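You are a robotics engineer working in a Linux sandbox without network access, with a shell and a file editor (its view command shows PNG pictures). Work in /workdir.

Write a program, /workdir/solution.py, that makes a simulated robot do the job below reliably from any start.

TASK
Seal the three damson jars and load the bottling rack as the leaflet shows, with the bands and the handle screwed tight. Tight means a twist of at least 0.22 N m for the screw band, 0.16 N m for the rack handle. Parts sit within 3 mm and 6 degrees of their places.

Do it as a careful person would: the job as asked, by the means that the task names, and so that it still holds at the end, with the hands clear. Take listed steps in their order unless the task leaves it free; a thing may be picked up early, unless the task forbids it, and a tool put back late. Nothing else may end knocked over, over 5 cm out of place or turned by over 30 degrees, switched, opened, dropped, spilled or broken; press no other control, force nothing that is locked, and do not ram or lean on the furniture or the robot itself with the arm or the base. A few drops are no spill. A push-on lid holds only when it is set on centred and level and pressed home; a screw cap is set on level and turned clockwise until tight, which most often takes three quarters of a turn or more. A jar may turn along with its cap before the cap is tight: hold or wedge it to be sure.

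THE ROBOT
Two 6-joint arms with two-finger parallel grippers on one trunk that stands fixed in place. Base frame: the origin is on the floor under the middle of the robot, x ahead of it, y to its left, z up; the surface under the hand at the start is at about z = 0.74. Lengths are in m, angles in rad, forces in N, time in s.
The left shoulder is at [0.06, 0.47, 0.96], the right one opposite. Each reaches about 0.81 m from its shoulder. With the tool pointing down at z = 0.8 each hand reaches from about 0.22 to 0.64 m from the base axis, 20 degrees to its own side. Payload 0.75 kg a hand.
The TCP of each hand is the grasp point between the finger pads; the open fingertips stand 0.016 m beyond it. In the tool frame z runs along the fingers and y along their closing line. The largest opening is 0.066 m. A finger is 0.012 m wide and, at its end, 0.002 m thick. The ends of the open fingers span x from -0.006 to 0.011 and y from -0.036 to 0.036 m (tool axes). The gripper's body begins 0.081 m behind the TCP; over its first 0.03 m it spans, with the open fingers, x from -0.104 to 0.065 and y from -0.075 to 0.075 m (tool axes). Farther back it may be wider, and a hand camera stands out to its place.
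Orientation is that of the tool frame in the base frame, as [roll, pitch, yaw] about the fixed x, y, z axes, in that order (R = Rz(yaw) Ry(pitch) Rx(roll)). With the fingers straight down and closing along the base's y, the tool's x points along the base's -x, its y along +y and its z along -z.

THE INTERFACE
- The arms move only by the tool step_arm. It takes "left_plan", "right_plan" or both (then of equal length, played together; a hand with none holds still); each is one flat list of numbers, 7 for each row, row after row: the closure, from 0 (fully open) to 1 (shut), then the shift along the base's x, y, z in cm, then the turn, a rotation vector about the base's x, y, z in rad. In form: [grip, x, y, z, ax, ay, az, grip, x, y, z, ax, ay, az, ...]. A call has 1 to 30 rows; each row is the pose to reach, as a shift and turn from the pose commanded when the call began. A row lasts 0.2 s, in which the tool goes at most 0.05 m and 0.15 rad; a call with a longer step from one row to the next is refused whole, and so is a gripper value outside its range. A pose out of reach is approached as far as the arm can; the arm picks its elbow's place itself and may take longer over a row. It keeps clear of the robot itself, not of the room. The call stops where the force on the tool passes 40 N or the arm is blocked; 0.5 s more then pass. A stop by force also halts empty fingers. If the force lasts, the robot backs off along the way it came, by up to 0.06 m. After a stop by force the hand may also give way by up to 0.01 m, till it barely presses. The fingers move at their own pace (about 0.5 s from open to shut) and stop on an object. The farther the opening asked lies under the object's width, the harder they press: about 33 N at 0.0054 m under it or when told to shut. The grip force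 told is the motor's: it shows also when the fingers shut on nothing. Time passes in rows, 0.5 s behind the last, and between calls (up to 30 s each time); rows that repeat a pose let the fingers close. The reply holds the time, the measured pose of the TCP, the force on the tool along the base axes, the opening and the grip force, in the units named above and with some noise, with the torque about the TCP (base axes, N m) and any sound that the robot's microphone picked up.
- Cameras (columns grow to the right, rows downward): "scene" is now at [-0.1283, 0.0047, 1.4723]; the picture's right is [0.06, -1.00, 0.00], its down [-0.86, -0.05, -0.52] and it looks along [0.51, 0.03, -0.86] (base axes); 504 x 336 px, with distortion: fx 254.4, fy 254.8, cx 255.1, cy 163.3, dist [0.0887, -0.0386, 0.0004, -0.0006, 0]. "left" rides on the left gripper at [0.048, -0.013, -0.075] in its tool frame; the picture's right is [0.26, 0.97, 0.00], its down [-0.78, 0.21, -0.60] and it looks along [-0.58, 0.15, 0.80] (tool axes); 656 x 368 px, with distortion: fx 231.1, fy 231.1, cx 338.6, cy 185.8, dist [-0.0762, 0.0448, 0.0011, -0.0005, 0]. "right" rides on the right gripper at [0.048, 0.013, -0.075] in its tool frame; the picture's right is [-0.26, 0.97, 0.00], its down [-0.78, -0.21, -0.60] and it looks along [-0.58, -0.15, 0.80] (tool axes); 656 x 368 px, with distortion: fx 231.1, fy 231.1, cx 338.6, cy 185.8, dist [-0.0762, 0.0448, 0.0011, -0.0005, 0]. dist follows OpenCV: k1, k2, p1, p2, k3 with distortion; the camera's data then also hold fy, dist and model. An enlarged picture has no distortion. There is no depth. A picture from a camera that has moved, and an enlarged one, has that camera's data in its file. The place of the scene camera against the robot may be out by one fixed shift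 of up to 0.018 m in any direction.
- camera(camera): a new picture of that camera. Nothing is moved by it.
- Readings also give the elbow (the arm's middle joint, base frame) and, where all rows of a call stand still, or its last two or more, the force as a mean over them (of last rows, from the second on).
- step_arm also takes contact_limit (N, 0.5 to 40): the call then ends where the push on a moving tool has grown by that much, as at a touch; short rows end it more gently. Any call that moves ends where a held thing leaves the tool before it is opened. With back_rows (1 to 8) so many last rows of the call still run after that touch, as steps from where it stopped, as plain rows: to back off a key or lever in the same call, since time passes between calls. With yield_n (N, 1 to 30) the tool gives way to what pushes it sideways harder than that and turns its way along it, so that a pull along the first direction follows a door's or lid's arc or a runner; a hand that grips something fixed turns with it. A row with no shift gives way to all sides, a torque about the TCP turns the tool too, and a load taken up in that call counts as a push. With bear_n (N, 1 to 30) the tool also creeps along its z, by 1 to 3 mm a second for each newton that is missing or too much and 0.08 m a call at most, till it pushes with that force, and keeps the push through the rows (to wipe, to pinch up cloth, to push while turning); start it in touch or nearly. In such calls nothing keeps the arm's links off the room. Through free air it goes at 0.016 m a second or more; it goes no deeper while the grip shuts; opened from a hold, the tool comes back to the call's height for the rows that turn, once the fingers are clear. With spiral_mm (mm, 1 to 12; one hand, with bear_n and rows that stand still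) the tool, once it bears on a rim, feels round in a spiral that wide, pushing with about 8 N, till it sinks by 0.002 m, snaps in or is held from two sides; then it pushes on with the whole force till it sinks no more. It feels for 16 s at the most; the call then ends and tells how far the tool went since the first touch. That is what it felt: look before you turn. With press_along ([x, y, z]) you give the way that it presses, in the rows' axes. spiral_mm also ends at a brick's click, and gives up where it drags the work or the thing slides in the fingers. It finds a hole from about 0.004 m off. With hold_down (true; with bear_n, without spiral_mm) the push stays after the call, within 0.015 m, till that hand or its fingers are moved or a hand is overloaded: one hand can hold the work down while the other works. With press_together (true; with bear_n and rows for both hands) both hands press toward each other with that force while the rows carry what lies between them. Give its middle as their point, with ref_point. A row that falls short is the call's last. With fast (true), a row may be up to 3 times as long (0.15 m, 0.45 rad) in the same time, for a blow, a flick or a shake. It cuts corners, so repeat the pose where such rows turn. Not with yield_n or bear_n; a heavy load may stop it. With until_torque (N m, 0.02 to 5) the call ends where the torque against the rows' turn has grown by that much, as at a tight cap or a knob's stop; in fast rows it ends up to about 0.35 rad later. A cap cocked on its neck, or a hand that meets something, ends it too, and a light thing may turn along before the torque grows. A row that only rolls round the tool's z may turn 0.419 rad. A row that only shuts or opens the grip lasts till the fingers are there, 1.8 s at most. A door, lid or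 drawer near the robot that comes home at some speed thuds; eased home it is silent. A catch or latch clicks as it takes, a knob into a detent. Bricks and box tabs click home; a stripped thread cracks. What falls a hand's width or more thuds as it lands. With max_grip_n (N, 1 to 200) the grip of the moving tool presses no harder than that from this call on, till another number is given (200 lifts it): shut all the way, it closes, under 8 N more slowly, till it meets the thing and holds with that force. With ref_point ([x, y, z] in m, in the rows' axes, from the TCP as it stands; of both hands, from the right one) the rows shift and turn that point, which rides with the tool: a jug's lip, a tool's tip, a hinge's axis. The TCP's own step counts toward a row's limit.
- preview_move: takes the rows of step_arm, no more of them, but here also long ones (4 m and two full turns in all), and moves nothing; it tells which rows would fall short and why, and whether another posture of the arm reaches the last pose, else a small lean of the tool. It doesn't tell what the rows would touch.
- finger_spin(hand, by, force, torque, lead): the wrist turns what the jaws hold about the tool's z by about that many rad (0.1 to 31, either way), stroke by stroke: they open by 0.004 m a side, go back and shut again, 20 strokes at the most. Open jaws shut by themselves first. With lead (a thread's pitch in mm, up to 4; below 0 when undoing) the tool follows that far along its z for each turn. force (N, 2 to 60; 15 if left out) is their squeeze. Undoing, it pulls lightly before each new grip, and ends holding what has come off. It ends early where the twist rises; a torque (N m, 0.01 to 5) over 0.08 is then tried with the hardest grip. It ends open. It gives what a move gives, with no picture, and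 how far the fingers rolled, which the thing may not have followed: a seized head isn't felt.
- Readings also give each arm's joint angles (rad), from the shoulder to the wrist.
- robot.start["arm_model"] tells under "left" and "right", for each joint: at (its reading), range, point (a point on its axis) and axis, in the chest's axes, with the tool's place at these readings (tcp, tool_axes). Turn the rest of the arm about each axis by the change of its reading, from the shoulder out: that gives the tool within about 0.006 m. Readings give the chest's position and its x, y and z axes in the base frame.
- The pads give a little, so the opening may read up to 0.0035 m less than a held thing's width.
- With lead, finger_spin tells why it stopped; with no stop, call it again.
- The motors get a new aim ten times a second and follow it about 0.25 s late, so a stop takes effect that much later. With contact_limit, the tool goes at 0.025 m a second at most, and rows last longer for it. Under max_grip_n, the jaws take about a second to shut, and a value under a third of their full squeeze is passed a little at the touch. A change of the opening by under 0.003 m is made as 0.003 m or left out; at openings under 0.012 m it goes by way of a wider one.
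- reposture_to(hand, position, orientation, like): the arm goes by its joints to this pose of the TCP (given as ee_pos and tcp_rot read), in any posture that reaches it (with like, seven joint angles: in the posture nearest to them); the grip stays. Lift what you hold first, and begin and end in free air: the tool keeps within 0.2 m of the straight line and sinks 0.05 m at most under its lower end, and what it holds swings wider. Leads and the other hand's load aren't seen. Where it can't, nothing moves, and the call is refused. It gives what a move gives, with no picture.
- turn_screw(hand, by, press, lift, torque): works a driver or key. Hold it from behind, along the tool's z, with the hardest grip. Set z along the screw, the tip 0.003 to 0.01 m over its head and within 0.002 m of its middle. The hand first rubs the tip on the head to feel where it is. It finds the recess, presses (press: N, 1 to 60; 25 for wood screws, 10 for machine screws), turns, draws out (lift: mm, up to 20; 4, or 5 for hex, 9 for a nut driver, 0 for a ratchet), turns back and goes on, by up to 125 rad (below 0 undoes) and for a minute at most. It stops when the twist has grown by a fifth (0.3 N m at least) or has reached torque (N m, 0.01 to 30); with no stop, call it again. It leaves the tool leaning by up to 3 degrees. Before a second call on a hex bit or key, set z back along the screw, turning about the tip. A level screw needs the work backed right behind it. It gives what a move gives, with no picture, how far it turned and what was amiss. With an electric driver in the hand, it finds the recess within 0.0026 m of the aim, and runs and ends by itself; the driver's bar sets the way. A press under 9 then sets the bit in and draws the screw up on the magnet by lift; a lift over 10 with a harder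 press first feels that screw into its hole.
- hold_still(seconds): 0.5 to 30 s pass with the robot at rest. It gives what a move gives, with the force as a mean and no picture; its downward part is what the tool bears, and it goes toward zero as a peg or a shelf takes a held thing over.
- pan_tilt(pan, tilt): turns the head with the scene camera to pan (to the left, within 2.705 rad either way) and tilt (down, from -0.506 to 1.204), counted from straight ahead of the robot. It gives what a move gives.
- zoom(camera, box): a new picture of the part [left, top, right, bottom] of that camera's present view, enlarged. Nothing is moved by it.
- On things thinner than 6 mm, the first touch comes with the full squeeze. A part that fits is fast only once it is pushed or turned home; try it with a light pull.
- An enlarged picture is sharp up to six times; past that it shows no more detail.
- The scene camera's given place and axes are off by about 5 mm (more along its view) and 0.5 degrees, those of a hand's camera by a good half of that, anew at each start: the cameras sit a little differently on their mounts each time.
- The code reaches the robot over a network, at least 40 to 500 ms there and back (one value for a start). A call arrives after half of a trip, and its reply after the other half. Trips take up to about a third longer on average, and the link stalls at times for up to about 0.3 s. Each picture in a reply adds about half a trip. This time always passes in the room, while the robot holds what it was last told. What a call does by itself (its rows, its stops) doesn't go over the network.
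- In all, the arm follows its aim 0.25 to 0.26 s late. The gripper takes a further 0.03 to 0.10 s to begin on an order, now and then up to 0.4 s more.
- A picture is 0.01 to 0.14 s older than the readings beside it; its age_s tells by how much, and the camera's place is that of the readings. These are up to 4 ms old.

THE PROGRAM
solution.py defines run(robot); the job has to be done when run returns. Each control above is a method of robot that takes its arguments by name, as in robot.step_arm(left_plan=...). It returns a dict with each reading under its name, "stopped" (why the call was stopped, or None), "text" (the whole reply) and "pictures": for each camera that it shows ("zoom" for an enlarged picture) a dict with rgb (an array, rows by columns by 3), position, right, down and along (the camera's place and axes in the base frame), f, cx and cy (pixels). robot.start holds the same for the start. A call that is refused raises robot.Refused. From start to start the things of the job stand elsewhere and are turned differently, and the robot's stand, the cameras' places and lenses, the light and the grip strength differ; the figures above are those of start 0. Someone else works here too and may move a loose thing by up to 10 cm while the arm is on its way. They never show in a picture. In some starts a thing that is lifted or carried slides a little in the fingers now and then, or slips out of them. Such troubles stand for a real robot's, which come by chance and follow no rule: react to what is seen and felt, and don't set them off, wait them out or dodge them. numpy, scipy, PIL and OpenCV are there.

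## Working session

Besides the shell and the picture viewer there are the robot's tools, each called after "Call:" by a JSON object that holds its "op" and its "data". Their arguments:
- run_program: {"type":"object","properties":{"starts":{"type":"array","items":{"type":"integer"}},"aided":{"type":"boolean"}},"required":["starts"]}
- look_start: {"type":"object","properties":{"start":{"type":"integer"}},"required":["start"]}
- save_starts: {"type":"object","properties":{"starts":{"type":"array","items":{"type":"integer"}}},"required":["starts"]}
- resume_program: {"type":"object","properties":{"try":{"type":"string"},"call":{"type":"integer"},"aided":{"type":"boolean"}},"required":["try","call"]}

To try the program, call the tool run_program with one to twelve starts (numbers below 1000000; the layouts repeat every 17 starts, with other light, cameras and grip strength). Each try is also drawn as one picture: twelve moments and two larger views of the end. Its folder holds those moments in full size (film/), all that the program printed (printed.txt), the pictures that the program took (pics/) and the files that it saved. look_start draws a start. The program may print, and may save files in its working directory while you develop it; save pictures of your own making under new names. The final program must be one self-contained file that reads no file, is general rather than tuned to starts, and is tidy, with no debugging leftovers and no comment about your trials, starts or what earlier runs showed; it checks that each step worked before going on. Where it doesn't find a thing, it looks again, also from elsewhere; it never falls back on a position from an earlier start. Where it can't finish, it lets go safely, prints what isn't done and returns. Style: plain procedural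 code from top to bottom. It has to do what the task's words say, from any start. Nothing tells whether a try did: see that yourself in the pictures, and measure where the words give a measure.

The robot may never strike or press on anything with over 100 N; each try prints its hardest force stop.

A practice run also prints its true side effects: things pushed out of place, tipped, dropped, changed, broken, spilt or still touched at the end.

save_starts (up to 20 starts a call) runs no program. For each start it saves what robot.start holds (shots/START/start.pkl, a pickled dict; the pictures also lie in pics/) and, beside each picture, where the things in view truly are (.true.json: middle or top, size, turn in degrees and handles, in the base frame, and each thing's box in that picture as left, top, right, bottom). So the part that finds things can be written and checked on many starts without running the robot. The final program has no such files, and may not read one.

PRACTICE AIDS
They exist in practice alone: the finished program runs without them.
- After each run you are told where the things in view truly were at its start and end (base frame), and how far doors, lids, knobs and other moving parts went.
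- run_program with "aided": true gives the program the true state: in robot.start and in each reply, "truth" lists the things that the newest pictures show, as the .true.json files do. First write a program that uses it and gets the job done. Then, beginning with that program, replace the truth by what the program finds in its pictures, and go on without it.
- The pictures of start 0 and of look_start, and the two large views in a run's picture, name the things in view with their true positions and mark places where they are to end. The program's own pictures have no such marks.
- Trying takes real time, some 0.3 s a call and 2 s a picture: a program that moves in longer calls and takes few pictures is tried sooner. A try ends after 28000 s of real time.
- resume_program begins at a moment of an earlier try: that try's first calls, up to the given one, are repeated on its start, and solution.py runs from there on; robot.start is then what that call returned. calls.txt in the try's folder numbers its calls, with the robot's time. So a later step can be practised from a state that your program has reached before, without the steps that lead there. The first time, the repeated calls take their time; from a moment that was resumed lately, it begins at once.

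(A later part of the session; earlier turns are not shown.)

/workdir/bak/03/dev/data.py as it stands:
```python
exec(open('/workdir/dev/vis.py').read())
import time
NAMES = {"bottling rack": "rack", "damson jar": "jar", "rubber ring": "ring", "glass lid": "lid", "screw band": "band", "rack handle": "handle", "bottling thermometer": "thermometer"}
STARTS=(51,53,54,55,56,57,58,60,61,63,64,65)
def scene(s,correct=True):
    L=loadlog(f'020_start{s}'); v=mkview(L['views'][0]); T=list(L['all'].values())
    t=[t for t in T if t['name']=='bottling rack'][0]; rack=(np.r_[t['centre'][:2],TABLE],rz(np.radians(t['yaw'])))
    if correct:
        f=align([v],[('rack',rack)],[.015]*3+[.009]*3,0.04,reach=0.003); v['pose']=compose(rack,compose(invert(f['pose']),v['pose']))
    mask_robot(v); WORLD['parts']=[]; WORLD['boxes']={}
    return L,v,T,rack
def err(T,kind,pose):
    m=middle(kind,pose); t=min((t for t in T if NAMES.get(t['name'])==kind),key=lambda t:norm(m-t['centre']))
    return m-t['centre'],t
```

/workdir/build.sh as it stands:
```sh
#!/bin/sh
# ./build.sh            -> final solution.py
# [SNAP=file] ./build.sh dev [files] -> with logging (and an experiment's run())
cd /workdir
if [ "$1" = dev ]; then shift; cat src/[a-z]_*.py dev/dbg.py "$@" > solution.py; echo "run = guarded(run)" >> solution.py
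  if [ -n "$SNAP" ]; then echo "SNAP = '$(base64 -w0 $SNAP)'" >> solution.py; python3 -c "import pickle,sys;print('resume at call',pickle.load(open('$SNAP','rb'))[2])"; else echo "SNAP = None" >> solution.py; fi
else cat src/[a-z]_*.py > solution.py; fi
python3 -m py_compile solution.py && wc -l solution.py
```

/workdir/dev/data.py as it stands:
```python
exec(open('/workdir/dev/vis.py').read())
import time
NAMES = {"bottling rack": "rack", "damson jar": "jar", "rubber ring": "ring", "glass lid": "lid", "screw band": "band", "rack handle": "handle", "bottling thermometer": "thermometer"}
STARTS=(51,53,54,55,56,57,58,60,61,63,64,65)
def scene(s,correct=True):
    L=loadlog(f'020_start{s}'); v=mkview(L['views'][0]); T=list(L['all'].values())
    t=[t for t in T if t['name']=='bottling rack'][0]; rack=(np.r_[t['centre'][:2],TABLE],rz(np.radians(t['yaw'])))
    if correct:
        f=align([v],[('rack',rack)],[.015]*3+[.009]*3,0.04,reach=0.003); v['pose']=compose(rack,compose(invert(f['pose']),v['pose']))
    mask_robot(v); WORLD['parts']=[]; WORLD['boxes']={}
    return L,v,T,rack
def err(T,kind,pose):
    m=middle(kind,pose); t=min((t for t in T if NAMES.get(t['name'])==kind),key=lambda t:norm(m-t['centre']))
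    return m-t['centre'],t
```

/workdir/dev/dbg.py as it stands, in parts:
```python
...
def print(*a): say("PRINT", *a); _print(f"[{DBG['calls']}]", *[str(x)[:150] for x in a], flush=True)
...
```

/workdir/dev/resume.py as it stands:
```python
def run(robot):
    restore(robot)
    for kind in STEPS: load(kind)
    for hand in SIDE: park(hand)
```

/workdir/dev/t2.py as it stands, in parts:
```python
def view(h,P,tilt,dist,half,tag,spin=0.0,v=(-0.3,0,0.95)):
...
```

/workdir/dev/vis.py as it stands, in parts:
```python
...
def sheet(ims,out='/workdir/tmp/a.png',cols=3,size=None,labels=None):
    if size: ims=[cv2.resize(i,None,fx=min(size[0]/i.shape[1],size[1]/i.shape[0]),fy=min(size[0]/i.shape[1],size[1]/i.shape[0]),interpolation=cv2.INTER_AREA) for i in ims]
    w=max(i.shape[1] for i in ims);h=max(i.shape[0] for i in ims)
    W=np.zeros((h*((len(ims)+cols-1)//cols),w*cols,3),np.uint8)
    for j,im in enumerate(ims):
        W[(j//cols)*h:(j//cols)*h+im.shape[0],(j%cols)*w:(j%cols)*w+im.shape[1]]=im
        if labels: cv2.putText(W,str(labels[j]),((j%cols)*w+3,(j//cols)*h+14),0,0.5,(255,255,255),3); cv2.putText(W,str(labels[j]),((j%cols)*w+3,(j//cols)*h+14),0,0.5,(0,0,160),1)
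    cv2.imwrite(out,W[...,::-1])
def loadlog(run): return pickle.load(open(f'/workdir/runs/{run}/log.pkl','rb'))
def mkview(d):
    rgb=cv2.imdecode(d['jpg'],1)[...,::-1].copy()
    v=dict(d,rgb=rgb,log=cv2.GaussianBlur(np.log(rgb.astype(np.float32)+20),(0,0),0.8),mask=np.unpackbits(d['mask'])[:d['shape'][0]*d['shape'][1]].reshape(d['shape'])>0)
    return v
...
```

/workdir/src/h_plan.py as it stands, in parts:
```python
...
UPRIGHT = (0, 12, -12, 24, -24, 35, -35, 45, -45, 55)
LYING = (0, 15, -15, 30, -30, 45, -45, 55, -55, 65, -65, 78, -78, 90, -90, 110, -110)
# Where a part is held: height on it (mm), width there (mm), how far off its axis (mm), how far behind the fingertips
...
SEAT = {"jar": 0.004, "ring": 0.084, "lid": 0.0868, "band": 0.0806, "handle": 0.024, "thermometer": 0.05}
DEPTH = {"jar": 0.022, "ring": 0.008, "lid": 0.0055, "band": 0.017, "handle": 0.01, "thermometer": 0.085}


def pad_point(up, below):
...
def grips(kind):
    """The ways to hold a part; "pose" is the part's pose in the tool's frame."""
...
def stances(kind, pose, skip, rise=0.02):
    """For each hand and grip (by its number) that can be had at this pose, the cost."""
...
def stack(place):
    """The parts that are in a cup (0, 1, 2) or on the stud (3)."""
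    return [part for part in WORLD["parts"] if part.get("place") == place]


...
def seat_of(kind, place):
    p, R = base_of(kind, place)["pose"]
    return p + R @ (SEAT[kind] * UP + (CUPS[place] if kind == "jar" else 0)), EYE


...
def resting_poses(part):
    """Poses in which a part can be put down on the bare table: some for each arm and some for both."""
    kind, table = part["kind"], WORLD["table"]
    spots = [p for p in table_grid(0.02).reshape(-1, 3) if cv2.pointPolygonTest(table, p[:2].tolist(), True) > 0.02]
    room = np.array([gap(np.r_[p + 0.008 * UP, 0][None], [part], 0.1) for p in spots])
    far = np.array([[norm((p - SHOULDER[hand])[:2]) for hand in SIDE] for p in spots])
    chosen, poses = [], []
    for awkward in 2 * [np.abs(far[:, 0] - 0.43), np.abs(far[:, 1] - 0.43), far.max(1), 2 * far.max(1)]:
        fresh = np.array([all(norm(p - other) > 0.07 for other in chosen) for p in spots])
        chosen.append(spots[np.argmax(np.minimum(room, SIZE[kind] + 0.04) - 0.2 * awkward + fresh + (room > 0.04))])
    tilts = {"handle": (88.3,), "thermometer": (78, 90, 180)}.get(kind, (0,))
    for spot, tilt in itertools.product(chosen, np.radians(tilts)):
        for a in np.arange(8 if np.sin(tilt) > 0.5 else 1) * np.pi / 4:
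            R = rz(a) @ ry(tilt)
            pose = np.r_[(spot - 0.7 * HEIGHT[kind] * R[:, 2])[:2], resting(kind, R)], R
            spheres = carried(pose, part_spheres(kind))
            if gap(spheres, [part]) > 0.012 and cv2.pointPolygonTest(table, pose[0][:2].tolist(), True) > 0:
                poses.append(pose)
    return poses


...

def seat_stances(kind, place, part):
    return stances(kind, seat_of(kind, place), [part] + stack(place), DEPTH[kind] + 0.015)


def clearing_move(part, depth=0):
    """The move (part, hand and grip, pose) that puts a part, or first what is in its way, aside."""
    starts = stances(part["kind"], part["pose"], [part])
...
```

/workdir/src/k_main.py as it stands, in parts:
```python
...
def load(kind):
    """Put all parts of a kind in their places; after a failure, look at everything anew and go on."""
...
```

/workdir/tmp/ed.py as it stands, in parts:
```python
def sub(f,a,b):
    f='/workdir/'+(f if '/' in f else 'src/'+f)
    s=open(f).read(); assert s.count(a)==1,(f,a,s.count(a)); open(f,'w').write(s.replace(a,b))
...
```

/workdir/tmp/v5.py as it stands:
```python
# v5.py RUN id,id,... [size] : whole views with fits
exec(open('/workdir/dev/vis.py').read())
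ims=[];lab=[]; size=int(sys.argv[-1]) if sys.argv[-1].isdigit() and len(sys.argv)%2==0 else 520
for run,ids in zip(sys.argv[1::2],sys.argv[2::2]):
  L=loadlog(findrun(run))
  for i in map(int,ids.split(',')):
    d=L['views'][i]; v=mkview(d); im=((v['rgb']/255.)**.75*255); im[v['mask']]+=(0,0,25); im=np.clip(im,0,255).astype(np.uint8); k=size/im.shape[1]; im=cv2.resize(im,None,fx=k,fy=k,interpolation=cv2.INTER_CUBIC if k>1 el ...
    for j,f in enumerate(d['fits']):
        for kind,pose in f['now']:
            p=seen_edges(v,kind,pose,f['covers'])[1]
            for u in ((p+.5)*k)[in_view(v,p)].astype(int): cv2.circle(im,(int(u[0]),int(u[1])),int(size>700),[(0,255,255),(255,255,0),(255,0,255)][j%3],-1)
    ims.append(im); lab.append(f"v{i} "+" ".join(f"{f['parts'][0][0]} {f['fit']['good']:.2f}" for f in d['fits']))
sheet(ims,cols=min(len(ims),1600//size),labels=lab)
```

View /workdir/tmp/a.png

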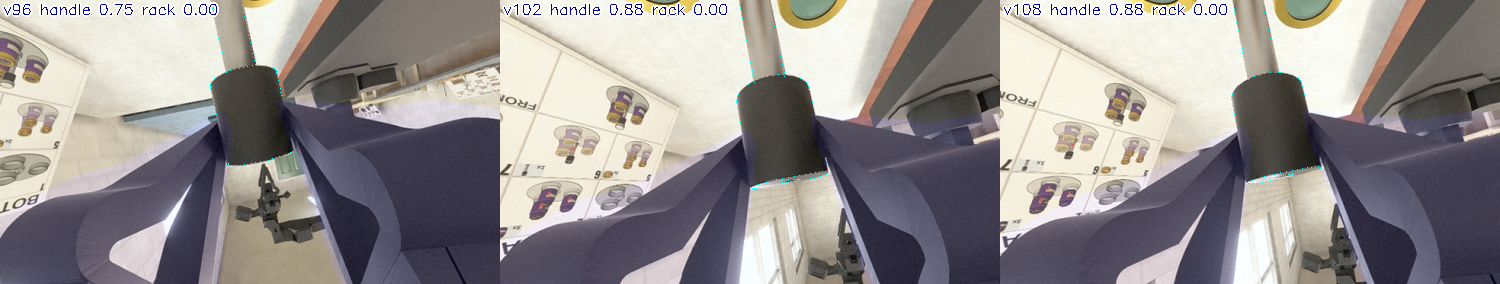

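```bash
cd /workdir && mkdir -p bak/04 && cp -r src dev bak/04/ && cat tmp/w2.py tmp/par.sh && python3 - <<'E'
exec(open('/workdir/tmp/ed.py').read())
sub('src/h_plan.py','''def seat_stances(kind, place, part):
    return stances(kind, seat_of(kind, place), [part] + stack(place), DEPTH[kind] + 0.015)
''','''def seat_stances(kind, place, part):
    """The costs of the grips that can seat a part; a long one's foot has to be in the hand camera's view."""
    found = stances(kind, seat_of(kind, place), [part] + stack(place), DEPTH[kind] + 0.015)
    leans = [np.degrees(grip["lean"]) for grip in grips(kind)]
    return {key: cost for key, cost in found.items() if kind not in SEAT_LEAN or -1 < leans[key[1]] < SEAT_LEAN[kind]}
''')
sub('src/h_plan.py','''"thermometer": 0.085}
''','''"thermometer": 0.085}
SEAT_LEAN = {"handle": 20, "thermometer": 36}
''')
sub('src/h_plan.py','LYING = (0, 15, -15, 30, -30, 45,','LYING = (0, 12, 24, 30, 35, -35, 45,')
sub('src/h_plan.py','{"handle": (88.3,),','{"handle": (0, 88.3),')
E
cat tmp/ed.py
```

```text
# plan all moves offline
exec(open('/workdir/dev/data.py').read())
W=pickle.load(open(f'tmp/worlds{sys.argv[1]}.pkl','rb'))
for l,b in W.items():
    if len(sys.argv)>2 and str(l) not in sys.argv[2].split(','): continue
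    a,w=pickle.loads(b); ARM.update(a); WORLD.clear(); WORLD.update(w); out=f"L{l}:"; t0=time.time()
    try:
        for kind in ("jar","ring","lid","band","handle","thermometer"):
            for n in range(9):
                if not open_places(kind): break
                part,(hand,g),goal=next_move(kind); k=part['kind']; G=grips(k)[g]; out+=f" {k[:2]}{hand[0].upper()}{np.degrees(G['lean']):.0f}"+('s' if G['cost']>=1 else '')
                if isinstance(goal,int):
                    part.update(pose=seat_of(k,goal),place=goal,done=True); out+=f">{goal}"
                else: part['pose']=goal; out+=f">({goal[0][0]:.2f},{goal[0][1]:.2f},t{np.degrees(angle(goal[1][:,2],UP)):.0f})"
    except RuntimeError as e: out+=' FAIL '+str(e)
    print(out,f"{time.time()-t0:.0f}s",flush=True)
export OMP_NUM_THREADS=1; f=$1; shift; (python3 $f 0 "$@" > tmp/o0 2>&1 & python3 $f 1 "$@" > tmp/o1 2>&1; wait); cat tmp/o0 tmp/o1
python3 -c "
import cv2,numpy as np
a,b=cv2.imread('tmp/p0.png'),cv2.imread('tmp/p1.png'); w=max(a.shape[1],b.shape[1]); cv2.imwrite('tmp/a.png',np.vstack([np.pad(x,((0,0),(0,w-x.shape[1]),(0,0))) for x in (a,b)]))"
def sub(f,a,b):
    f='/workdir/'+(f if '/' in f else 'src/'+f)
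    s=open(f).read(); assert s.count(a)==1,(f,a,s.count(a)); open(f,'w').write(s.replace(a,b))
def fun(f,name,b):
    """replace a whole top-level function"""
    import re
    f='/workdir/'+(f if '/' in f else 'src/'+f); s=open(f).read()
    m=re.search(r'^def '+name+r'\(.*?(?=^\n\n(?=\S)|\Z)',s,re.S|re.M); assert m,(f,name)
    open(f,'w').write(s[:m.start()]+(b.strip('\n')+'\n' if b.strip() else '')+s[m.end()+(0 if b.strip() else 2):])
```

```bash
cd /workdir && time sh tmp/par.sh tmp/w2.py 2>&1 | cut -c1-330
```

```text
L0: jaL12>0 jaR24>2 jaL0>1 riR12>2 riR24>1 FAIL the ring cannot be reached 24s
L3: thL136s>(0.46,0.37,t90) jaL24>0 jaL12>2 jaL0>1 riR12>(0.39,-0.04,t0) riL24>0 riR24>2 riR45>1 liL35>0 liR24>2 liR45>1 baL24>0 baL12>2 baL0>1 haR45>(0.39,-0.06,t0) haL12>3 thL90>(0.49,0.53,t78) thL35>3 61s
L5: jaL24>2 jaL0>1 jaL0>0 riR35>2 riR12>1 riR45>0 liL24>2 liR24>1 liL12>0 baL12>2 baL0>1 baL0>0 haL45>(0.47,0.34,t0) haL0>3 thR70s>(0.35,-0.31,t78) thR35>3 52s
L7: jaL24>1 jaL0>2 jaL0>0 riR35>1 riL24>2 riR35>0 liR35>1 liL24>2 liR35>0 baL12>1 baL0>2 baL0>0 haR90s>(0.33,-0.01,t88) haR55>(0.33,-0.02,t0) haL12>3 thR65>(0.33,-0.17,t78) thL35>3 48s
L10: jaL12>0 jaL0>2 jaL0>1 riR45>0 riR12>2 riL35>1 liR45>0 liR24>2 liL12>1 baL12>0 baL0>2 baL0>1 haR55>(0.45,0.00,t0) haL12>3 thL65>(0.47,0.35,t78) thL35>3 48s
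L13: jaL35>0 jaL12>1 jaL24>2 riR12>0 riR24>1 riR12>2 liR24>0 liR35>1 liR0>2 baL35>0 baL12>1 baL45>2 haR-110>(0.42,-0.20,t88) haR-55>(0.33,-0.20,t0) haR12>3 thR90>(0.35,-0.17,t78) thR35>3 53s
L2: jaL45>1 jaL12>2 jaL0>0 riR24>1 riR45>2 riR35>0 liR24>1 liR45>2 liR35>0 baL24>1 baL12>2 baL0>0 haR110s>(0.41,-0.21,t88) haR45>(0.37,-0.06,t0) haL12>3 thL128s>(0.49,0.37,t78) thL35>3 50s
L4: jaL0>0 jaL0>2 jaL0>1 riL24>0 haL65>(0.51,0.15,t88) riR24>2 riR35>1 liR35>0 liR12>2 liL12>1 baL0>0 baL0>2 baL0>1 haL55>(0.37,0.32,t0) haL0>3 thL110>(0.49,0.35,t78) thL35>3 67s
L6: jaL24>0 jaL12>2 jaL0>1 riR0>2 riR24>1 thR78>(0.60,-0.06,t90) riR35>0 liR24>0 liR12>2 liR24>1 baL12>0 baL12>2 baL0>1 haR55>(0.29,0.14,t0) haL12>3 thR-78>(0.33,-0.07,t78) thR35>3 67s
L9: jaL24>0 jaL24>2 jaL12>1 riR35>0 riR12>2 riR24>1 liR35>0 liR12>2 liR35>1 baL24>0 baL24>2 baL12>1 haR90s>(0.42,-0.23,t88) haL45>(0.47,0.34,t0) haL12>3 thR128s>(0.40,-0.29,t78) thR35>3 44s
L12: jaL24>0 jaL12>1 jaR24>2 riR0>2 FAIL the ring cannot be reached 27s
L14: baL45>(0.35,0.18,t0) jaL24>0 jaL24>2 jaL12>1 riR35>0 riR12>2 riR35>1 liR12>2 liR35>1 haR-90>(0.35,-0.11,t88) liR35>0 baL24>0 baL24>2 baL0>1 haR45>(0.35,0.14,t0) haL12>3 thR128s>(0.35,-0.21,t78) thR35>3 52s
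real	5m7.587s
user	9m49.280s
sys	0m0.195s
```

```bash
cd /workdir && SNAP=runs/029_start85/snap_677.pkl ./build.sh dev dev/resume.py
```

```text
resume at call 677
2211 solution.py
```

Call:
{"op": "resume_program", "data": {"try": "029_start85", "call": 677, "aided": true}}

```text
start 85: the program ran to its end; ended at 1686 s after 262 calls; force stops 0; side effects: none; picture: runs/030_start85/film.png
truly, at the start (base frame, m): bottling rack middle [0.381, 0.033, 0.757], turned -87.0 degrees; damson jar middle [0.3, 0.225, 0.786], turned -71.0 degrees; rubber ring middle [0.44, -0.219, 0.759], turned -88.0 degrees; glass lid middle [0.327, -0.197, 0.745], turned 22.0 degrees; damson jar middle [0.549, -0.091, 0.786], turned -31.0 degrees; rubber ring middle [0.444, -0.304, 0.759], turned -88.0 degrees; glass lid middle [0.308, -0.326, 0.745], turned -114.0 degrees; damson jar middle [0.463, 0.206, 0.786], turned 41.0 degrees; rubber ring middle [0.446, -0.389, 0.759], turned -88.0 degrees; glass lid middle [0.637, -0.36, 0.745], turned 142.0 degrees; bottling thermometer middle [0.285, -0.191, 0.757], turned 74.0 degrees; screw band middle [0.449, 0.353, 0.751], turned -97.0 degrees; screw band middle [0.578, 0.274, 0.751], turned 77.0 degrees; screw band middle [0.578, 0.089, 0.751], turned -175.0 degrees; rack handle middle [0.362, -0.271, 0.756], turned 177.0 degrees; ring rest middle [0.443, -0.304, 0.749], turned -88.0 degrees
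truly, at the end (base frame, m): bottling rack middle [0.381, 0.034, 0.757], turned -88.0 degrees; damson jar middle [0.347, 0.09, 0.79], turned 106.0 degrees; rubber ring middle [0.351, -0.023, 0.829], turned 161.0 degrees; glass lid middle [0.447, 0.037, 0.836], turned 103.0 degrees; damson jar middle [0.351, -0.024, 0.79], turned -140.0 degrees; rubber ring middle [0.346, 0.09, 0.829], turned -155.0 degrees; glass lid middle [0.351, -0.023, 0.836], turned 1.0 degrees; damson jar middle [0.446, 0.038, 0.79], turned -163.0 degrees; rubber ring middle [0.447, 0.037, 0.829], turned -162.0 degrees; glass lid middle [0.347, 0.09, 0.836], turned -14.0 degrees; bottling thermometer middle [0.473, -0.122, 0.753], turned -93.0 degrees; screw band middle [0.347, 0.09, 0.831], turned -46.0 degrees; screw band middle [0.351, -0.024, 0.831], turned 154.0 degrees; screw band middle [0.446, 0.038, 0.831], turned -131.0 degrees; rack handle middle [0.425, -0.006, 0.766], turned -166.0 degrees; ring rest middle [0.443, -0.304, 0.749], turned -88.0 degrees
[794] Trying again: the handle does not sit right.
[908] Trying again: the jaws have missed the handle.
[939] CRASH RuntimeError('the jaws have missed the handle') ['screw:1994', 'g:2185', 'run_down:1945', 'g:2185', 'grasp:1741']
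[939] done jjjBBBlllrrrh t 1686.2 real 2491 cpu 45 pictures 26
```

```bash
cd /workdir; cut -c1-210 runs/030_start85/debug.txt | head -120
```

```text
[677] snap 677
[677] PLAN handle [362, -272, 755] tilt 89 right lean 55 w 0.034 -> (array([ 330., -240.,  740.]), array([0., 0., 1.]))
[682]   fit v0 handle good 0.78 n 216 motion [  3.6  -0.9   1.6   2.7  -0.4 -10.3] at [ 365.8 -272.5  756.8]
[684]   fit v1 handle good 0.92 n 255 motion [  0.7   0.1   0.5 -18.5   1.4   7.4] at [ 366.5 -272.4  757.3]
[688] gripped handle [366, -272, 757] tilt 88 err [6.1, 0.3, 1.3] t88 width 0.0324 force 33.2 off [-0.3  0.8  0.5] moved [-0.5 -0.2  0. ]
[692]   fit v2 handle good 0.71 n 174 motion [  1.5  -1.1  -0.9 -24.4 -24.4  -0.8] at [ 331.  -241.8  857.7]
[698]   fit v3 handle good 0.83 n 260 motion [ -3.5   0.4  -0.5  -5.  -14.   -1.2] at [ 325.  -239.7  808.6]
[698] snap 698
[698] PLAN handle [325, -240, 809] tilt 0 err [3.6, -0.1, 1.6] t0 right lean 12 w 0.034 -> 3
[701]   fit v4 handle good 0.71 n 219 motion [-3.6  0.3 -2.1  0.4  4.9 -0.3] at [ 321.4 -239.5  806.5]
[703]   fit v5 handle good 0.73 n 245 motion [ 0.5  0.2  1.1  4.3  6.3 -0.5] at [ 322.  -239.3  807.5]
[706] gripped handle [322, -239, 808] tilt 0 err [0.6, 1.4, -0.5] t1 width 0.0333 force 33.3 off [ 1.1 -0.4  0. ] moved [ 0.1 -0.2  0.1]
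[709]   fit v6 handle good 0.72 n 165 motion [-0.9  0.6  0.9 10.4 21.3 -0.1] at [399.6 -28.4 918.8]
[709]   fit v6 rack good 0.87 n 222 motion [ -1.1   0.8   1.2   7.4  -2.2 -10.6] at [379.1  32.6 758.4]
[711]   fit v7 handle good 0.76 n 167 motion [ 0.1  0.2 -0.1  2.9 -0.3  0.1] at [420.9  -7.3 860.6]
[711]   fit v7 rack good 0.80 n 280 motion [-0.3  0.2  0.6  4.4  0.2 -0.5] at [378.8  32.8 759.1]
[718]   settled 1.9 [0.6 0.2 0.7]
[719]   over [3.1 2.  9.9]
[726]   settled 2.3 [ 0.7  0.4 -0.8]
[727]   over [ 1.8  2.4 10. ]
[734]   settled 2.2 [-0.1  0.4 -2.6]
[735]   over [ 3.4  4.  10. ]
[742]   settled 3.5 [0.7 1.  1.9]
[743]   over [2.2 2.6 9.9]
[748]   settled 0.8 [-0.1  0.1  0.8]
[749]   over [1.1 2.7 9.9]
[756]   settled 2.2 [ 0.7  0.3 -0.4]
[757]   over [ 1.9  1.4 10.1]
[764]   settled 2.8 [0.3 1.  0.1]
[765]   over [ 3.7  4.3 10.3]
[772]   settled 1.7 [ 0.2 -0.4  1. ]
[773]   over [ 3.8  4.7 10. ]
[780]   settled 5.1 [ 1.2  1.6 -1.3]
[781]   over [ 2.2  3.7 10.1]
[788]   settled 3.2 [0.9 0.7 0.6]
[789]   over [-0.7  1.   3.1]
[790]   over [-0.2  1.7 -2.5]
[794]   fit v8 handle good 0.48 n 201 motion [ -4.7   2.8  -4.9  -1.9 -12.5  -0. ] at [374.   35.6 828.6]
[794] SITS False handle [-3.9  2.7 -4.9] tilt 0.7  
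[794] PRINT Trying again: the handle does not sit right.
[795] SURVEY
[816]   fit v9 rack good 0.76 n 408 motion [-0.  -0.3 -1.1 -1.4  1.6  0.8] at [378.8  32.5 758. ]
[816]   fit v9 handle good 0.49 n 152 motion [-8.8 -8.6 -0.1 -1.8 -3.8 -0. ] at [365.2  27.  828.6]
[816]   fit v9 thermometer good 0.65 n 91 motion [  1.2  -2.5  -0.1   2.8 -12.2  15.4] at [ 473.9 -124.2  752.4]
[816]   cand v9 handle 0.59@[423, 78, 764]
[820]   inspect v10 handle True [0.68, 0.68, 0.68, 0.68, 0.69] handle [421, 77, 767] tilt 97 err [-0.8, 0.5, 0.9] t96
[820] surveyed, missing {}
[820] snap 820
[820] PLAN handle [421, 77, 767] tilt 97 err [-0.8, 0.5, 0.9] t96 left lean 65 w 0.034 -> (array([390., 240., 740.]), array([0., 0., 1.]))
[823]   fit v12 handle good 0.70 n 194 motion [  0.5  -0.7   0.4 -21.9  14.3  12.8] at [421.1  76.1 767.3]
[825]   fit v13 handle good 0.82 n 237 motion [-0.4  0.3 -0.7  9.2 -6.6 -7.4] at [420.7  76.4 766.6]
[829] gripped handle [421, 76, 767] tilt 98 err [0.4, 0.1, 0.6] t96 width 0.033 force 33.0 off [-0.1 -0.2  1. ] moved [ 0.   0.2 -0.1]
[833]   fit v14 handle good 0.81 n 213 motion [ 0.2  0.3  1.1  7.4  7.4 -0.2] at [390.5 238.2 860.7]
[839]   fit v15 handle good 0.82 n 280 motion [-0.7 -2.8 -0.5 -7.4 -7.5 -0.5] at [388.3 237.4 807.2]
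[839] snap 839
[839] PLAN handle [388, 237, 807] tilt 0 err [1.9, 0.1, 0.2] t0 left lean 12 w 0.034 -> 3
[842]   fit v16 handle good 0.72 n 223 motion [-1.1 -0.   0.2  2.1  0.9  0.1] at [387.2 237.4 807.5]
[844]   fit v17 handle good 0.71 n 249 motion [-0.  -0.4  0.5 -1.  -0.9  0.6] at [387.2 237.  807.9]
[848] gripped handle [387, 237, 808] tilt 0 err [-0.2, -0.3, -0.1] t1 width 0.033 force 33.2 off [ 0.6 -0.3 -0.4] moved [0.5 0.1 0.1]
[851]   fit v18 handle good 0.68 n 173 motion [-0.5  0.8  0.1  9.3 18.7  0.4] at [379.8  34.  931.1]
[851]   fit v18 rack good 0.82 n 211 motion [ 1.   0.5 -1.6 -4.4  4.5 -0.1] at [379.7  33.3 757.5]
[853]   fit v19 handle good 0.70 n 171 motion [ 0.2 -0.   0.   0.6 -4.   1.9] at [401.8  72.1 897.9]
[853]   fit v19 rack good 0.80 n 255 motion [-0.  -0.   0.  -5.8 -1.8 -0.5] at [379.7  33.3 757.5]
[858]   settled 1.1 [ 0.  -0.4 -0.5]
[859]   over [ 3.5 -4.6  8.8]
[866]   settled 5.2 [ 0.6 -1.9  1.6]
[867]   over [ 1.3 -3.9  9. ]
[874]   settled 2.1 [-0.1 -0.6 -1.1]
[875]   over [ 1.8 -2.1  9.2]
[882]   settled 3.2 [ 0.7 -0.8  2.5]
[883]   over [ 1.6 -4.1  9.4]
[888]   settled 1.1 [-0.1  0.2  0.3]
[889]   over [ 1.5 -4.5  9.2]
[893]   settled 1.1 [-0.2  0.3 -0.5]
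[894]   over [-0.3  0.1  3.4]
[895]   over [-0.4  0.5 -2.9]
[899]   fit v20 handle good 0.49 n 229 motion [-4.  -0.9  0.3 -0.6 -4.2 -0.4] at [375.7  32.4 832.3]
[899] SITS True handle [-3.7 -0.9  0.3] tilt 0.2  
[899] snap 899
[899] STROKE left 0 330
[902]   fit v21 handle good 0.48 n 220 motion [-5.2 15.3 10.1 -0.4  3.7 -0.2] at [370.5  47.7 842.4]
[904]   fit v22 handle good 0.53 n 250 motion [-2.   6.2 -9.8 -3.5  7.3 -0.1] at [368.5  53.9 832.6]
[908] PRINT Trying again: the jaws have missed the handle.
[910] SURVEY
[930]   fit v23 rack good 0.75 n 393 motion [-0.8 -0.7  0.2  0.9  0.2  0.3] at [378.9  32.6 757.7]
[930]   fit v23 thermometer good 0.59 n 91 motion [  0.9  -2.5  -0.1   2.9 -17.   16.2] at [ 473.7 -124.2  752.4]
[930] surveyed, missing {}
[930] snap 930
[930] STROKE left 0 330
[933]   fit v24 handle good 0.46 n 224 motion [ -0.5   2.3  10.3  -7.4 -10.2   0.4] at [368.   56.3 842.9]
[935]   fit v25 handle good 0.60 n 255 motion [-0.7  1.9 -0.8  2.3  4.2  1.3] at [367.4  58.1 842. ]
[939] PRINT CRASH RuntimeError('the jaws have missed the handle') ['screw:1994', 'g:2185', 'run_down:1945', 'g:2185', 'grasp:1741']
[939] snap end
[939] PRINT done jjjBBBlllrrrh t 1686.2 real 2491 cpu 45 pictures 26
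```

```bash
cd /workdir && python3 tmp/v5.py 030_start85 7,8,19,20,21,22 520; cat tmp/q3.py; python3 tmp/q3.py 030_start85 853 899 | cut -c1-200
```

```text
# q3.py RUN from to : calls with true tool pose
exec(open('/workdir/dev/vis.py').read())
L=loadlog(findrun(sys.argv[1])); useworld(L); log=[l for l in L['log'] if int(sys.argv[2])<=l['n']<=int(sys.argv[3])+1]
for a,b in zip(log,log[1:]):
  for h in SIDE:
    if h+'_plan' in a['args']:
        q=a['arm'][h]['q']; aim=b['arm'][h]['aim']; p,R=tool_pose(h,q); r=a['r']
        print(a['n'],h[0],len(a['args'][h+'_plan'])//7,(p*1e3).round(1),'z',R[:,2].round(2),'lag',((aim-q)*1e3).round(0),'F',r[h+'_wrist_force'],'w',r[h+'_gripper_width'],r[h+'_grasp_force'], r['stopped'] or '')
854 l 9 [379.   32.7 907.2] z [ 0.12 -0.19 -0.98] lag [  0. -31. -11.   3.  -2.   2.] F [0.3, -0.1, -3.0] w 0.033 32.8 
855 l 4 [379.5  31.6 904. ] z [ 0.12 -0.19 -0.97] lag [  1. -28. -11.  -2.   0.   2.] F [2.9, -4.4, -0.3] w 0.033 32.5 
856 l 4 [379.3  31.6 902.6] z [ 0.12 -0.19 -0.98] lag [  1. -28. -11.  -1.  -0.  -1.] F [0.9, -0.4, -1.8] w 0.033 33.0 
857 l 4 [379.8  31.2 902.7] z [ 0.12 -0.19 -0.97] lag [  1. -29. -11.   1.   3.  -4.] F [3.6, -4.9, -0.8] w 0.033 33.0 
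858 l 4 [379.4  31.8 902.6] z [ 0.12 -0.19 -0.98] lag [  1. -29. -10.  -0.  -0.   1.] F [-0.9, 0.2, -2.7] w 0.033 33.5 
859 l 8 [381.6  30.2 898.9] z [ 0.13 -0.21 -0.97] lag [  3. -23.  -8.  -2.  10.  -0.] F [3.2, -4.6, 2.3] w 0.0327 32.7 
860 l 5 [378.9  32.6 905.1] z [ 0.12 -0.19 -0.97] lag [ -1. -24. -16.   3.   4.  -1.] F [0.6, -2.5, -1.6] w 0.0327 33.3 
861 l 4 [379.1  32.4 904.2] z [ 0.12 -0.19 -0.97] lag [  1. -28. -12.   0.   3.   2.] F [0.6, -0.6, -3.1] w 0.0327 33.6 
862 l 4 [379.1  32.1 902.7] z [ 0.12 -0.19 -0.97] lag [  1. -29. -11.   0.   2.   1.] F [1.9, -2.9, -0.6] w 0.0327 33.2 
863 l 4 [379.1  32.4 901.4] z [ 0.12 -0.19 -0.97] lag [  1. -29. -11.   2.  -1.   1.] F [-1.3, 1.3, -2.1] w 0.0327 33.1 
864 l 4 [379.   32.1 901.6] z [ 0.12 -0.19 -0.97] lag [  1. -29. -10.  -2.  -1.   5.] F [0.4, -0.8, -1.2] w 0.0327 33.2 
865 l 4 [379.6  31.8 901.7] z [ 0.12 -0.19 -0.97] lag [  2. -29. -12.   0.   4.  -2.] F [4.0, -4.3, -0.6] w 0.0327 33.1 
866 l 4 [379.2  31.7 904.7] z [ 0.12 -0.2  -0.97] lag [  1. -27. -10.  -2.   3.  -1.] F [1.2, -1.4, -1.7] w 0.0327 32.4 
867 l 9 [379.8  30.6 899.1] z [ 0.12 -0.2  -0.97] lag [  1. -21. -10.  -3.   7.   5.] F [0.9, -2.5, 1.7] w 0.0324 33.1 
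868 l 5 [379.2  32.5 904.5] z [ 0.12 -0.19 -0.97] lag [  2. -25. -16.  -2.   7.   0.] F [1.7, -3.1, -1.3] w 0.0324 33.1 
869 l 4 [379.5  32.8 904. ] z [ 0.12 -0.19 -0.97] lag [  1. -29. -13.   2.   4.  -2.] F [0.4, -0.1, -3.0] w 0.0324 33.4 
870 l 4 [379.3  32.6 904.2] z [ 0.12 -0.2  -0.97] lag [  1. -29. -10.  -2.  -1.   5.] F [1.0, -1.2, -2.1] w 0.0324 33.0 
871 l 4 [379.   32.3 903.4] z [ 0.12 -0.2  -0.97] lag [  1. -28. -11.  -1.   1.   3.] F [1.6, -1.2, -1.2] w 0.0324 32.7 
872 l 4 [379.8  32.6 903.5] z [ 0.12 -0.2  -0.97] lag [  1. -29. -11.  -2.   1.   1.] F [1.1, -1.9, -1.9] w 0.0324 32.8 
873 l 4 [379.5  33.  901.5] z [ 0.12 -0.19 -0.97] lag [  2. -30. -10.  -1.  -3.   6.] F [-3.1, 3.7, -2.5] w 0.0324 32.8 
874 l 4 [379.7  32.6 902. ] z [ 0.12 -0.2  -0.97] lag [  1. -30. -10.   0.   2.   2.] F [-0.4, -0.1, -2.2] w 0.0324 32.7 
875 l 7 [380.4  31.7 899.3] z [ 0.12 -0.2  -0.97] lag [  0. -19. -11.   1.   2.  -0.] F [-2.2, 2.2, -2.6] w 0.0324 33.1 
876 l 5 [380.   32.2 904.6] z [ 0.12 -0.19 -0.97] lag [ -0. -30.  -8.   2.  -3.  -1.] F [1.1, -1.3, -1.1] w 0.0324 32.7 
877 l 4 [379.4  32.4 901.5] z [ 0.11 -0.18 -0.98] lag [  1. -29. -11.  -1.  -0.   4.] F [2.0, -1.4, -1.4] w 0.0324 32.7 
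878 l 4 [379.3  32.7 901.5] z [ 0.11 -0.18 -0.98] lag [  1. -29. -10.   0.  -2.   5.] F [-1.1, 2.2, -2.0] w 0.0324 33.1 
879 l 4 [379.4  32.5 901.9] z [ 0.11 -0.18 -0.98] lag [  1. -31. -10.   0.   0.  -4.] F [-0.6, 0.4, -3.1] w 0.0324 33.0 
880 l 4 [379.9  32.  902. ] z [ 0.12 -0.19 -0.98] lag [  1. -29. -11.   1.   4.  -1.] F [3.0, -4.2, -0.9] w 0.0324 33.1 
881 l 4 [379.3  32.8 901.8] z [ 0.11 -0.18 -0.98] lag [  1. -29. -10.   0.  -2.   3.] F [-1.5, 2.7, -3.2] w 0.0324 33.0 
882 l 4 [379.7  32.6 905.7] z [ 0.12 -0.19 -0.97] lag [  1. -23. -13.   2.   4.  -4.] F [-0.1, 0.9, -2.2] w 0.0324 32.7 
883 l 9 [379.9  30.  899.5] z [ 0.13 -0.2  -0.97] lag [ -2. -25.  -1.   1.   1.   1.] F [2.5, -4.1, 4.5] w 0.0324 32.6 
884 l 5 [379.7  32.5 905.5] z [ 0.12 -0.19 -0.97] lag [  1. -28.  -7.  -0.   0.   4.] F [0.9, -1.9, -0.8] w 0.0324 33.2 
885 l 4 [379.2  32.9 902.8] z [ 0.12 -0.19 -0.98] lag [  1. -29. -10.   2.  -3.  -2.] F [-2.5, 3.7, -3.2] w 0.0324 33.6 
886 l 4 [379.2  32.9 903.1] z [ 0.12 -0.19 -0.98] lag [  1. -29. -10.   0.  -2.  -1.] F [-1.4, 0.7, -2.5] w 0.0324 32.8 
887 l 4 [379.2  32.9 903.3] z [ 0.12 -0.19 -0.98] lag [  1. -29. -10.   0.  -0.  -2.] F [-0.5, 0.0, -1.8] w 0.0324 32.4 
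888 l 4 [379.2  32.7 903.5] z [ 0.12 -0.19 -0.98] lag [  1. -29. -10.  -0.  -1.  -1.] F [0.3, 0.8, -2.0] w 0.0324 32.9 
889 l 8 [379.8  29.7 899.3] z [ 0.13 -0.2  -0.97] lag [ -1. -25.  -2.   1.   2.  -4.] F [3.6, -6.3, 3.1] w 0.0324 33.4 
890 l 5 [378.   33.  904.3] z [ 0.12 -0.19 -0.97] lag [  1. -26. -16.  -0.   3.  -1.] F [-0.4, 1.0, -1.3] w 0.0324 32.7 
891 l 4 [378.6  32.4 904.5] z [ 0.12 -0.19 -0.97] lag [  1. -29. -10.   0.  -1.   3.] F [1.4, -2.4, -1.5] w 0.0324 32.4 
892 l 4 [379.3  32.3 904.7] z [ 0.12 -0.19 -0.97] lag [  1. -29. -10.   3.   2.  -0.] F [2.8, -3.7, -1.1] w 0.0324 32.6 
893 l 4 [379.   32.5 902.7] z [ 0.12 -0.19 -0.97] lag [  1. -30. -10.   0.  -1.  -0.] F [-0.9, 0.4, -2.7] w 0.0324 33.5 
894 l 8 [378.8  32.5 893.5] z [ 0.12 -0.19 -0.97] lag [  1. -27. -17.   3.   4.  -0.] F [-2.1, 3.1, -2.3] w 0.0324 32.7 
895 l 5 [379.   32.5 887.2] z [ 0.12 -0.18 -0.98] lag [  0. -30. -12.   4.  -2.  -0.] F [1.1, -0.6, -1.2] w 0.0324 32.6 
896 l 4 [378.6  33.1 887. ] z [ 0.12 -0.18 -0.98] lag [  1. -27. -10.   2.  -1.  -1.] F [-1.0, 2.6, -3.4] w 0.0324 32.7 
897 l 3 [378.6  32.6 887.3] z [ 0.12 -0.18 -0.98] lag [  1. -27.  -9.   0.  -1.  -1.] F [0.5, -0.6, -0.6] w 0.0504 0.0 
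898 l 8 [376.1  35.5 922.3] z [ 0.12 -0.19 -0.97] lag [ -0. -23. -16.   0.   8.   0.] F [3.3, -2.9, 0.3] w 0.0504 0.0 
```

View /workdir/tmp/a.png

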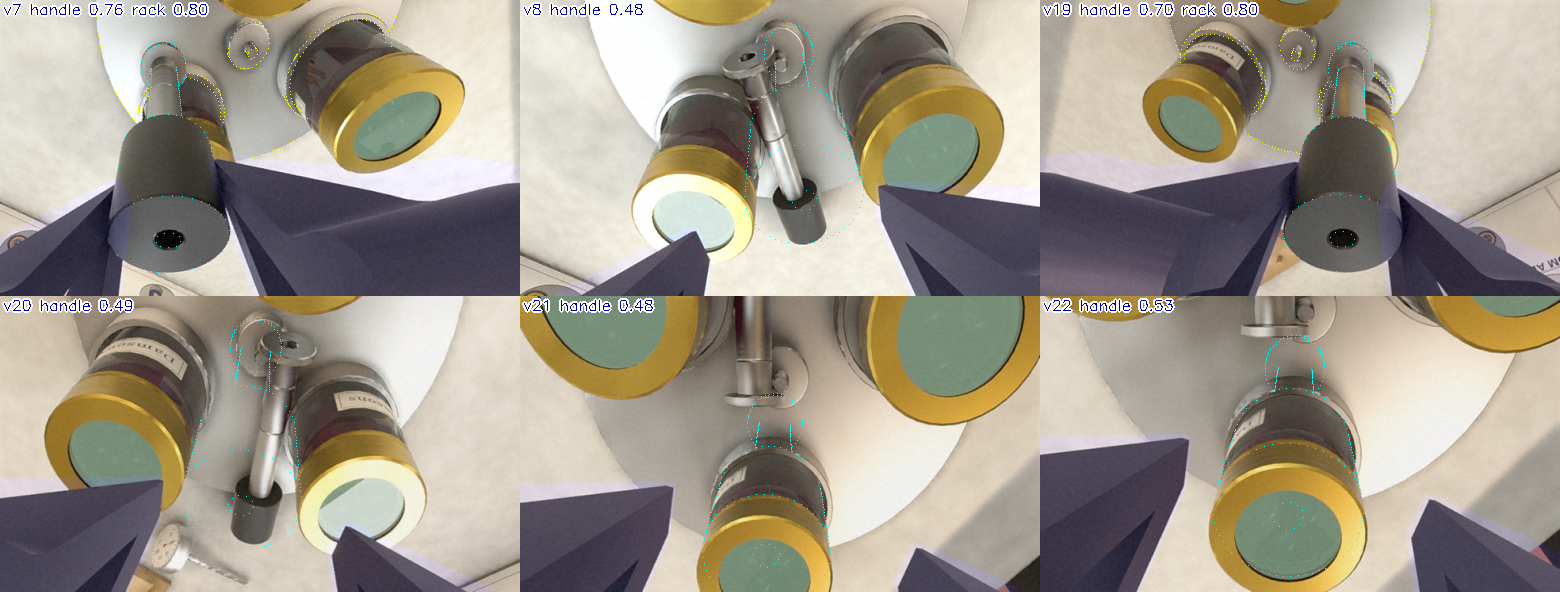

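```bash
cd /workdir && cat > tmp/z1.py <<'E'
exec(open('/workdir/dev/vis.py').read())
L=loadlog('030_start85'); ims=[]
for i,box in ((19,(230,0,350,110)),(20,(225,10,335,120)),(21,(180,30,290,130)),(22,(180,0,280,70))):
    v=mkview(L['views'][i]); k=v['rgb'].shape[1]/520; b=(np.array(box)*k).astype(int); print(v['rgb'].shape,v['fx'])
    im=v['rgb'][b[1]:b[3],b[0]:b[2]]; ims.append(cv2.resize(im,None,fx=380/im.shape[1],fy=380/im.shape[1],interpolation=cv2.INTER_CUBIC))
sheet(ims,cols=4)
E
python3 tmp/z1.py; ls start0/pics; python3 -c "
import json;print(json.dumps(json.load(open('shots/0/pics/000_scene.true.json')))[:200])" 
```

```text
(373, 656, 3) 358.8
(373, 656, 3) 463.0
(373, 656, 3) 618.3
(373, 656, 3) 611.5
000_left.json
000_left.png
000_right.json
000_right.png
000_scene.json
000_scene.png
{"time_s": 0.0, "things": [{"name": "bottling rack", "centre": [0.381, 0.033, 0.757], "size": [0.21, 0.21, 0.034], "yaw": -87.0, "tilt": 0, "foot_top_z": [0.74, 0.774], "box": [226, 123, 286, 176]}, {
```

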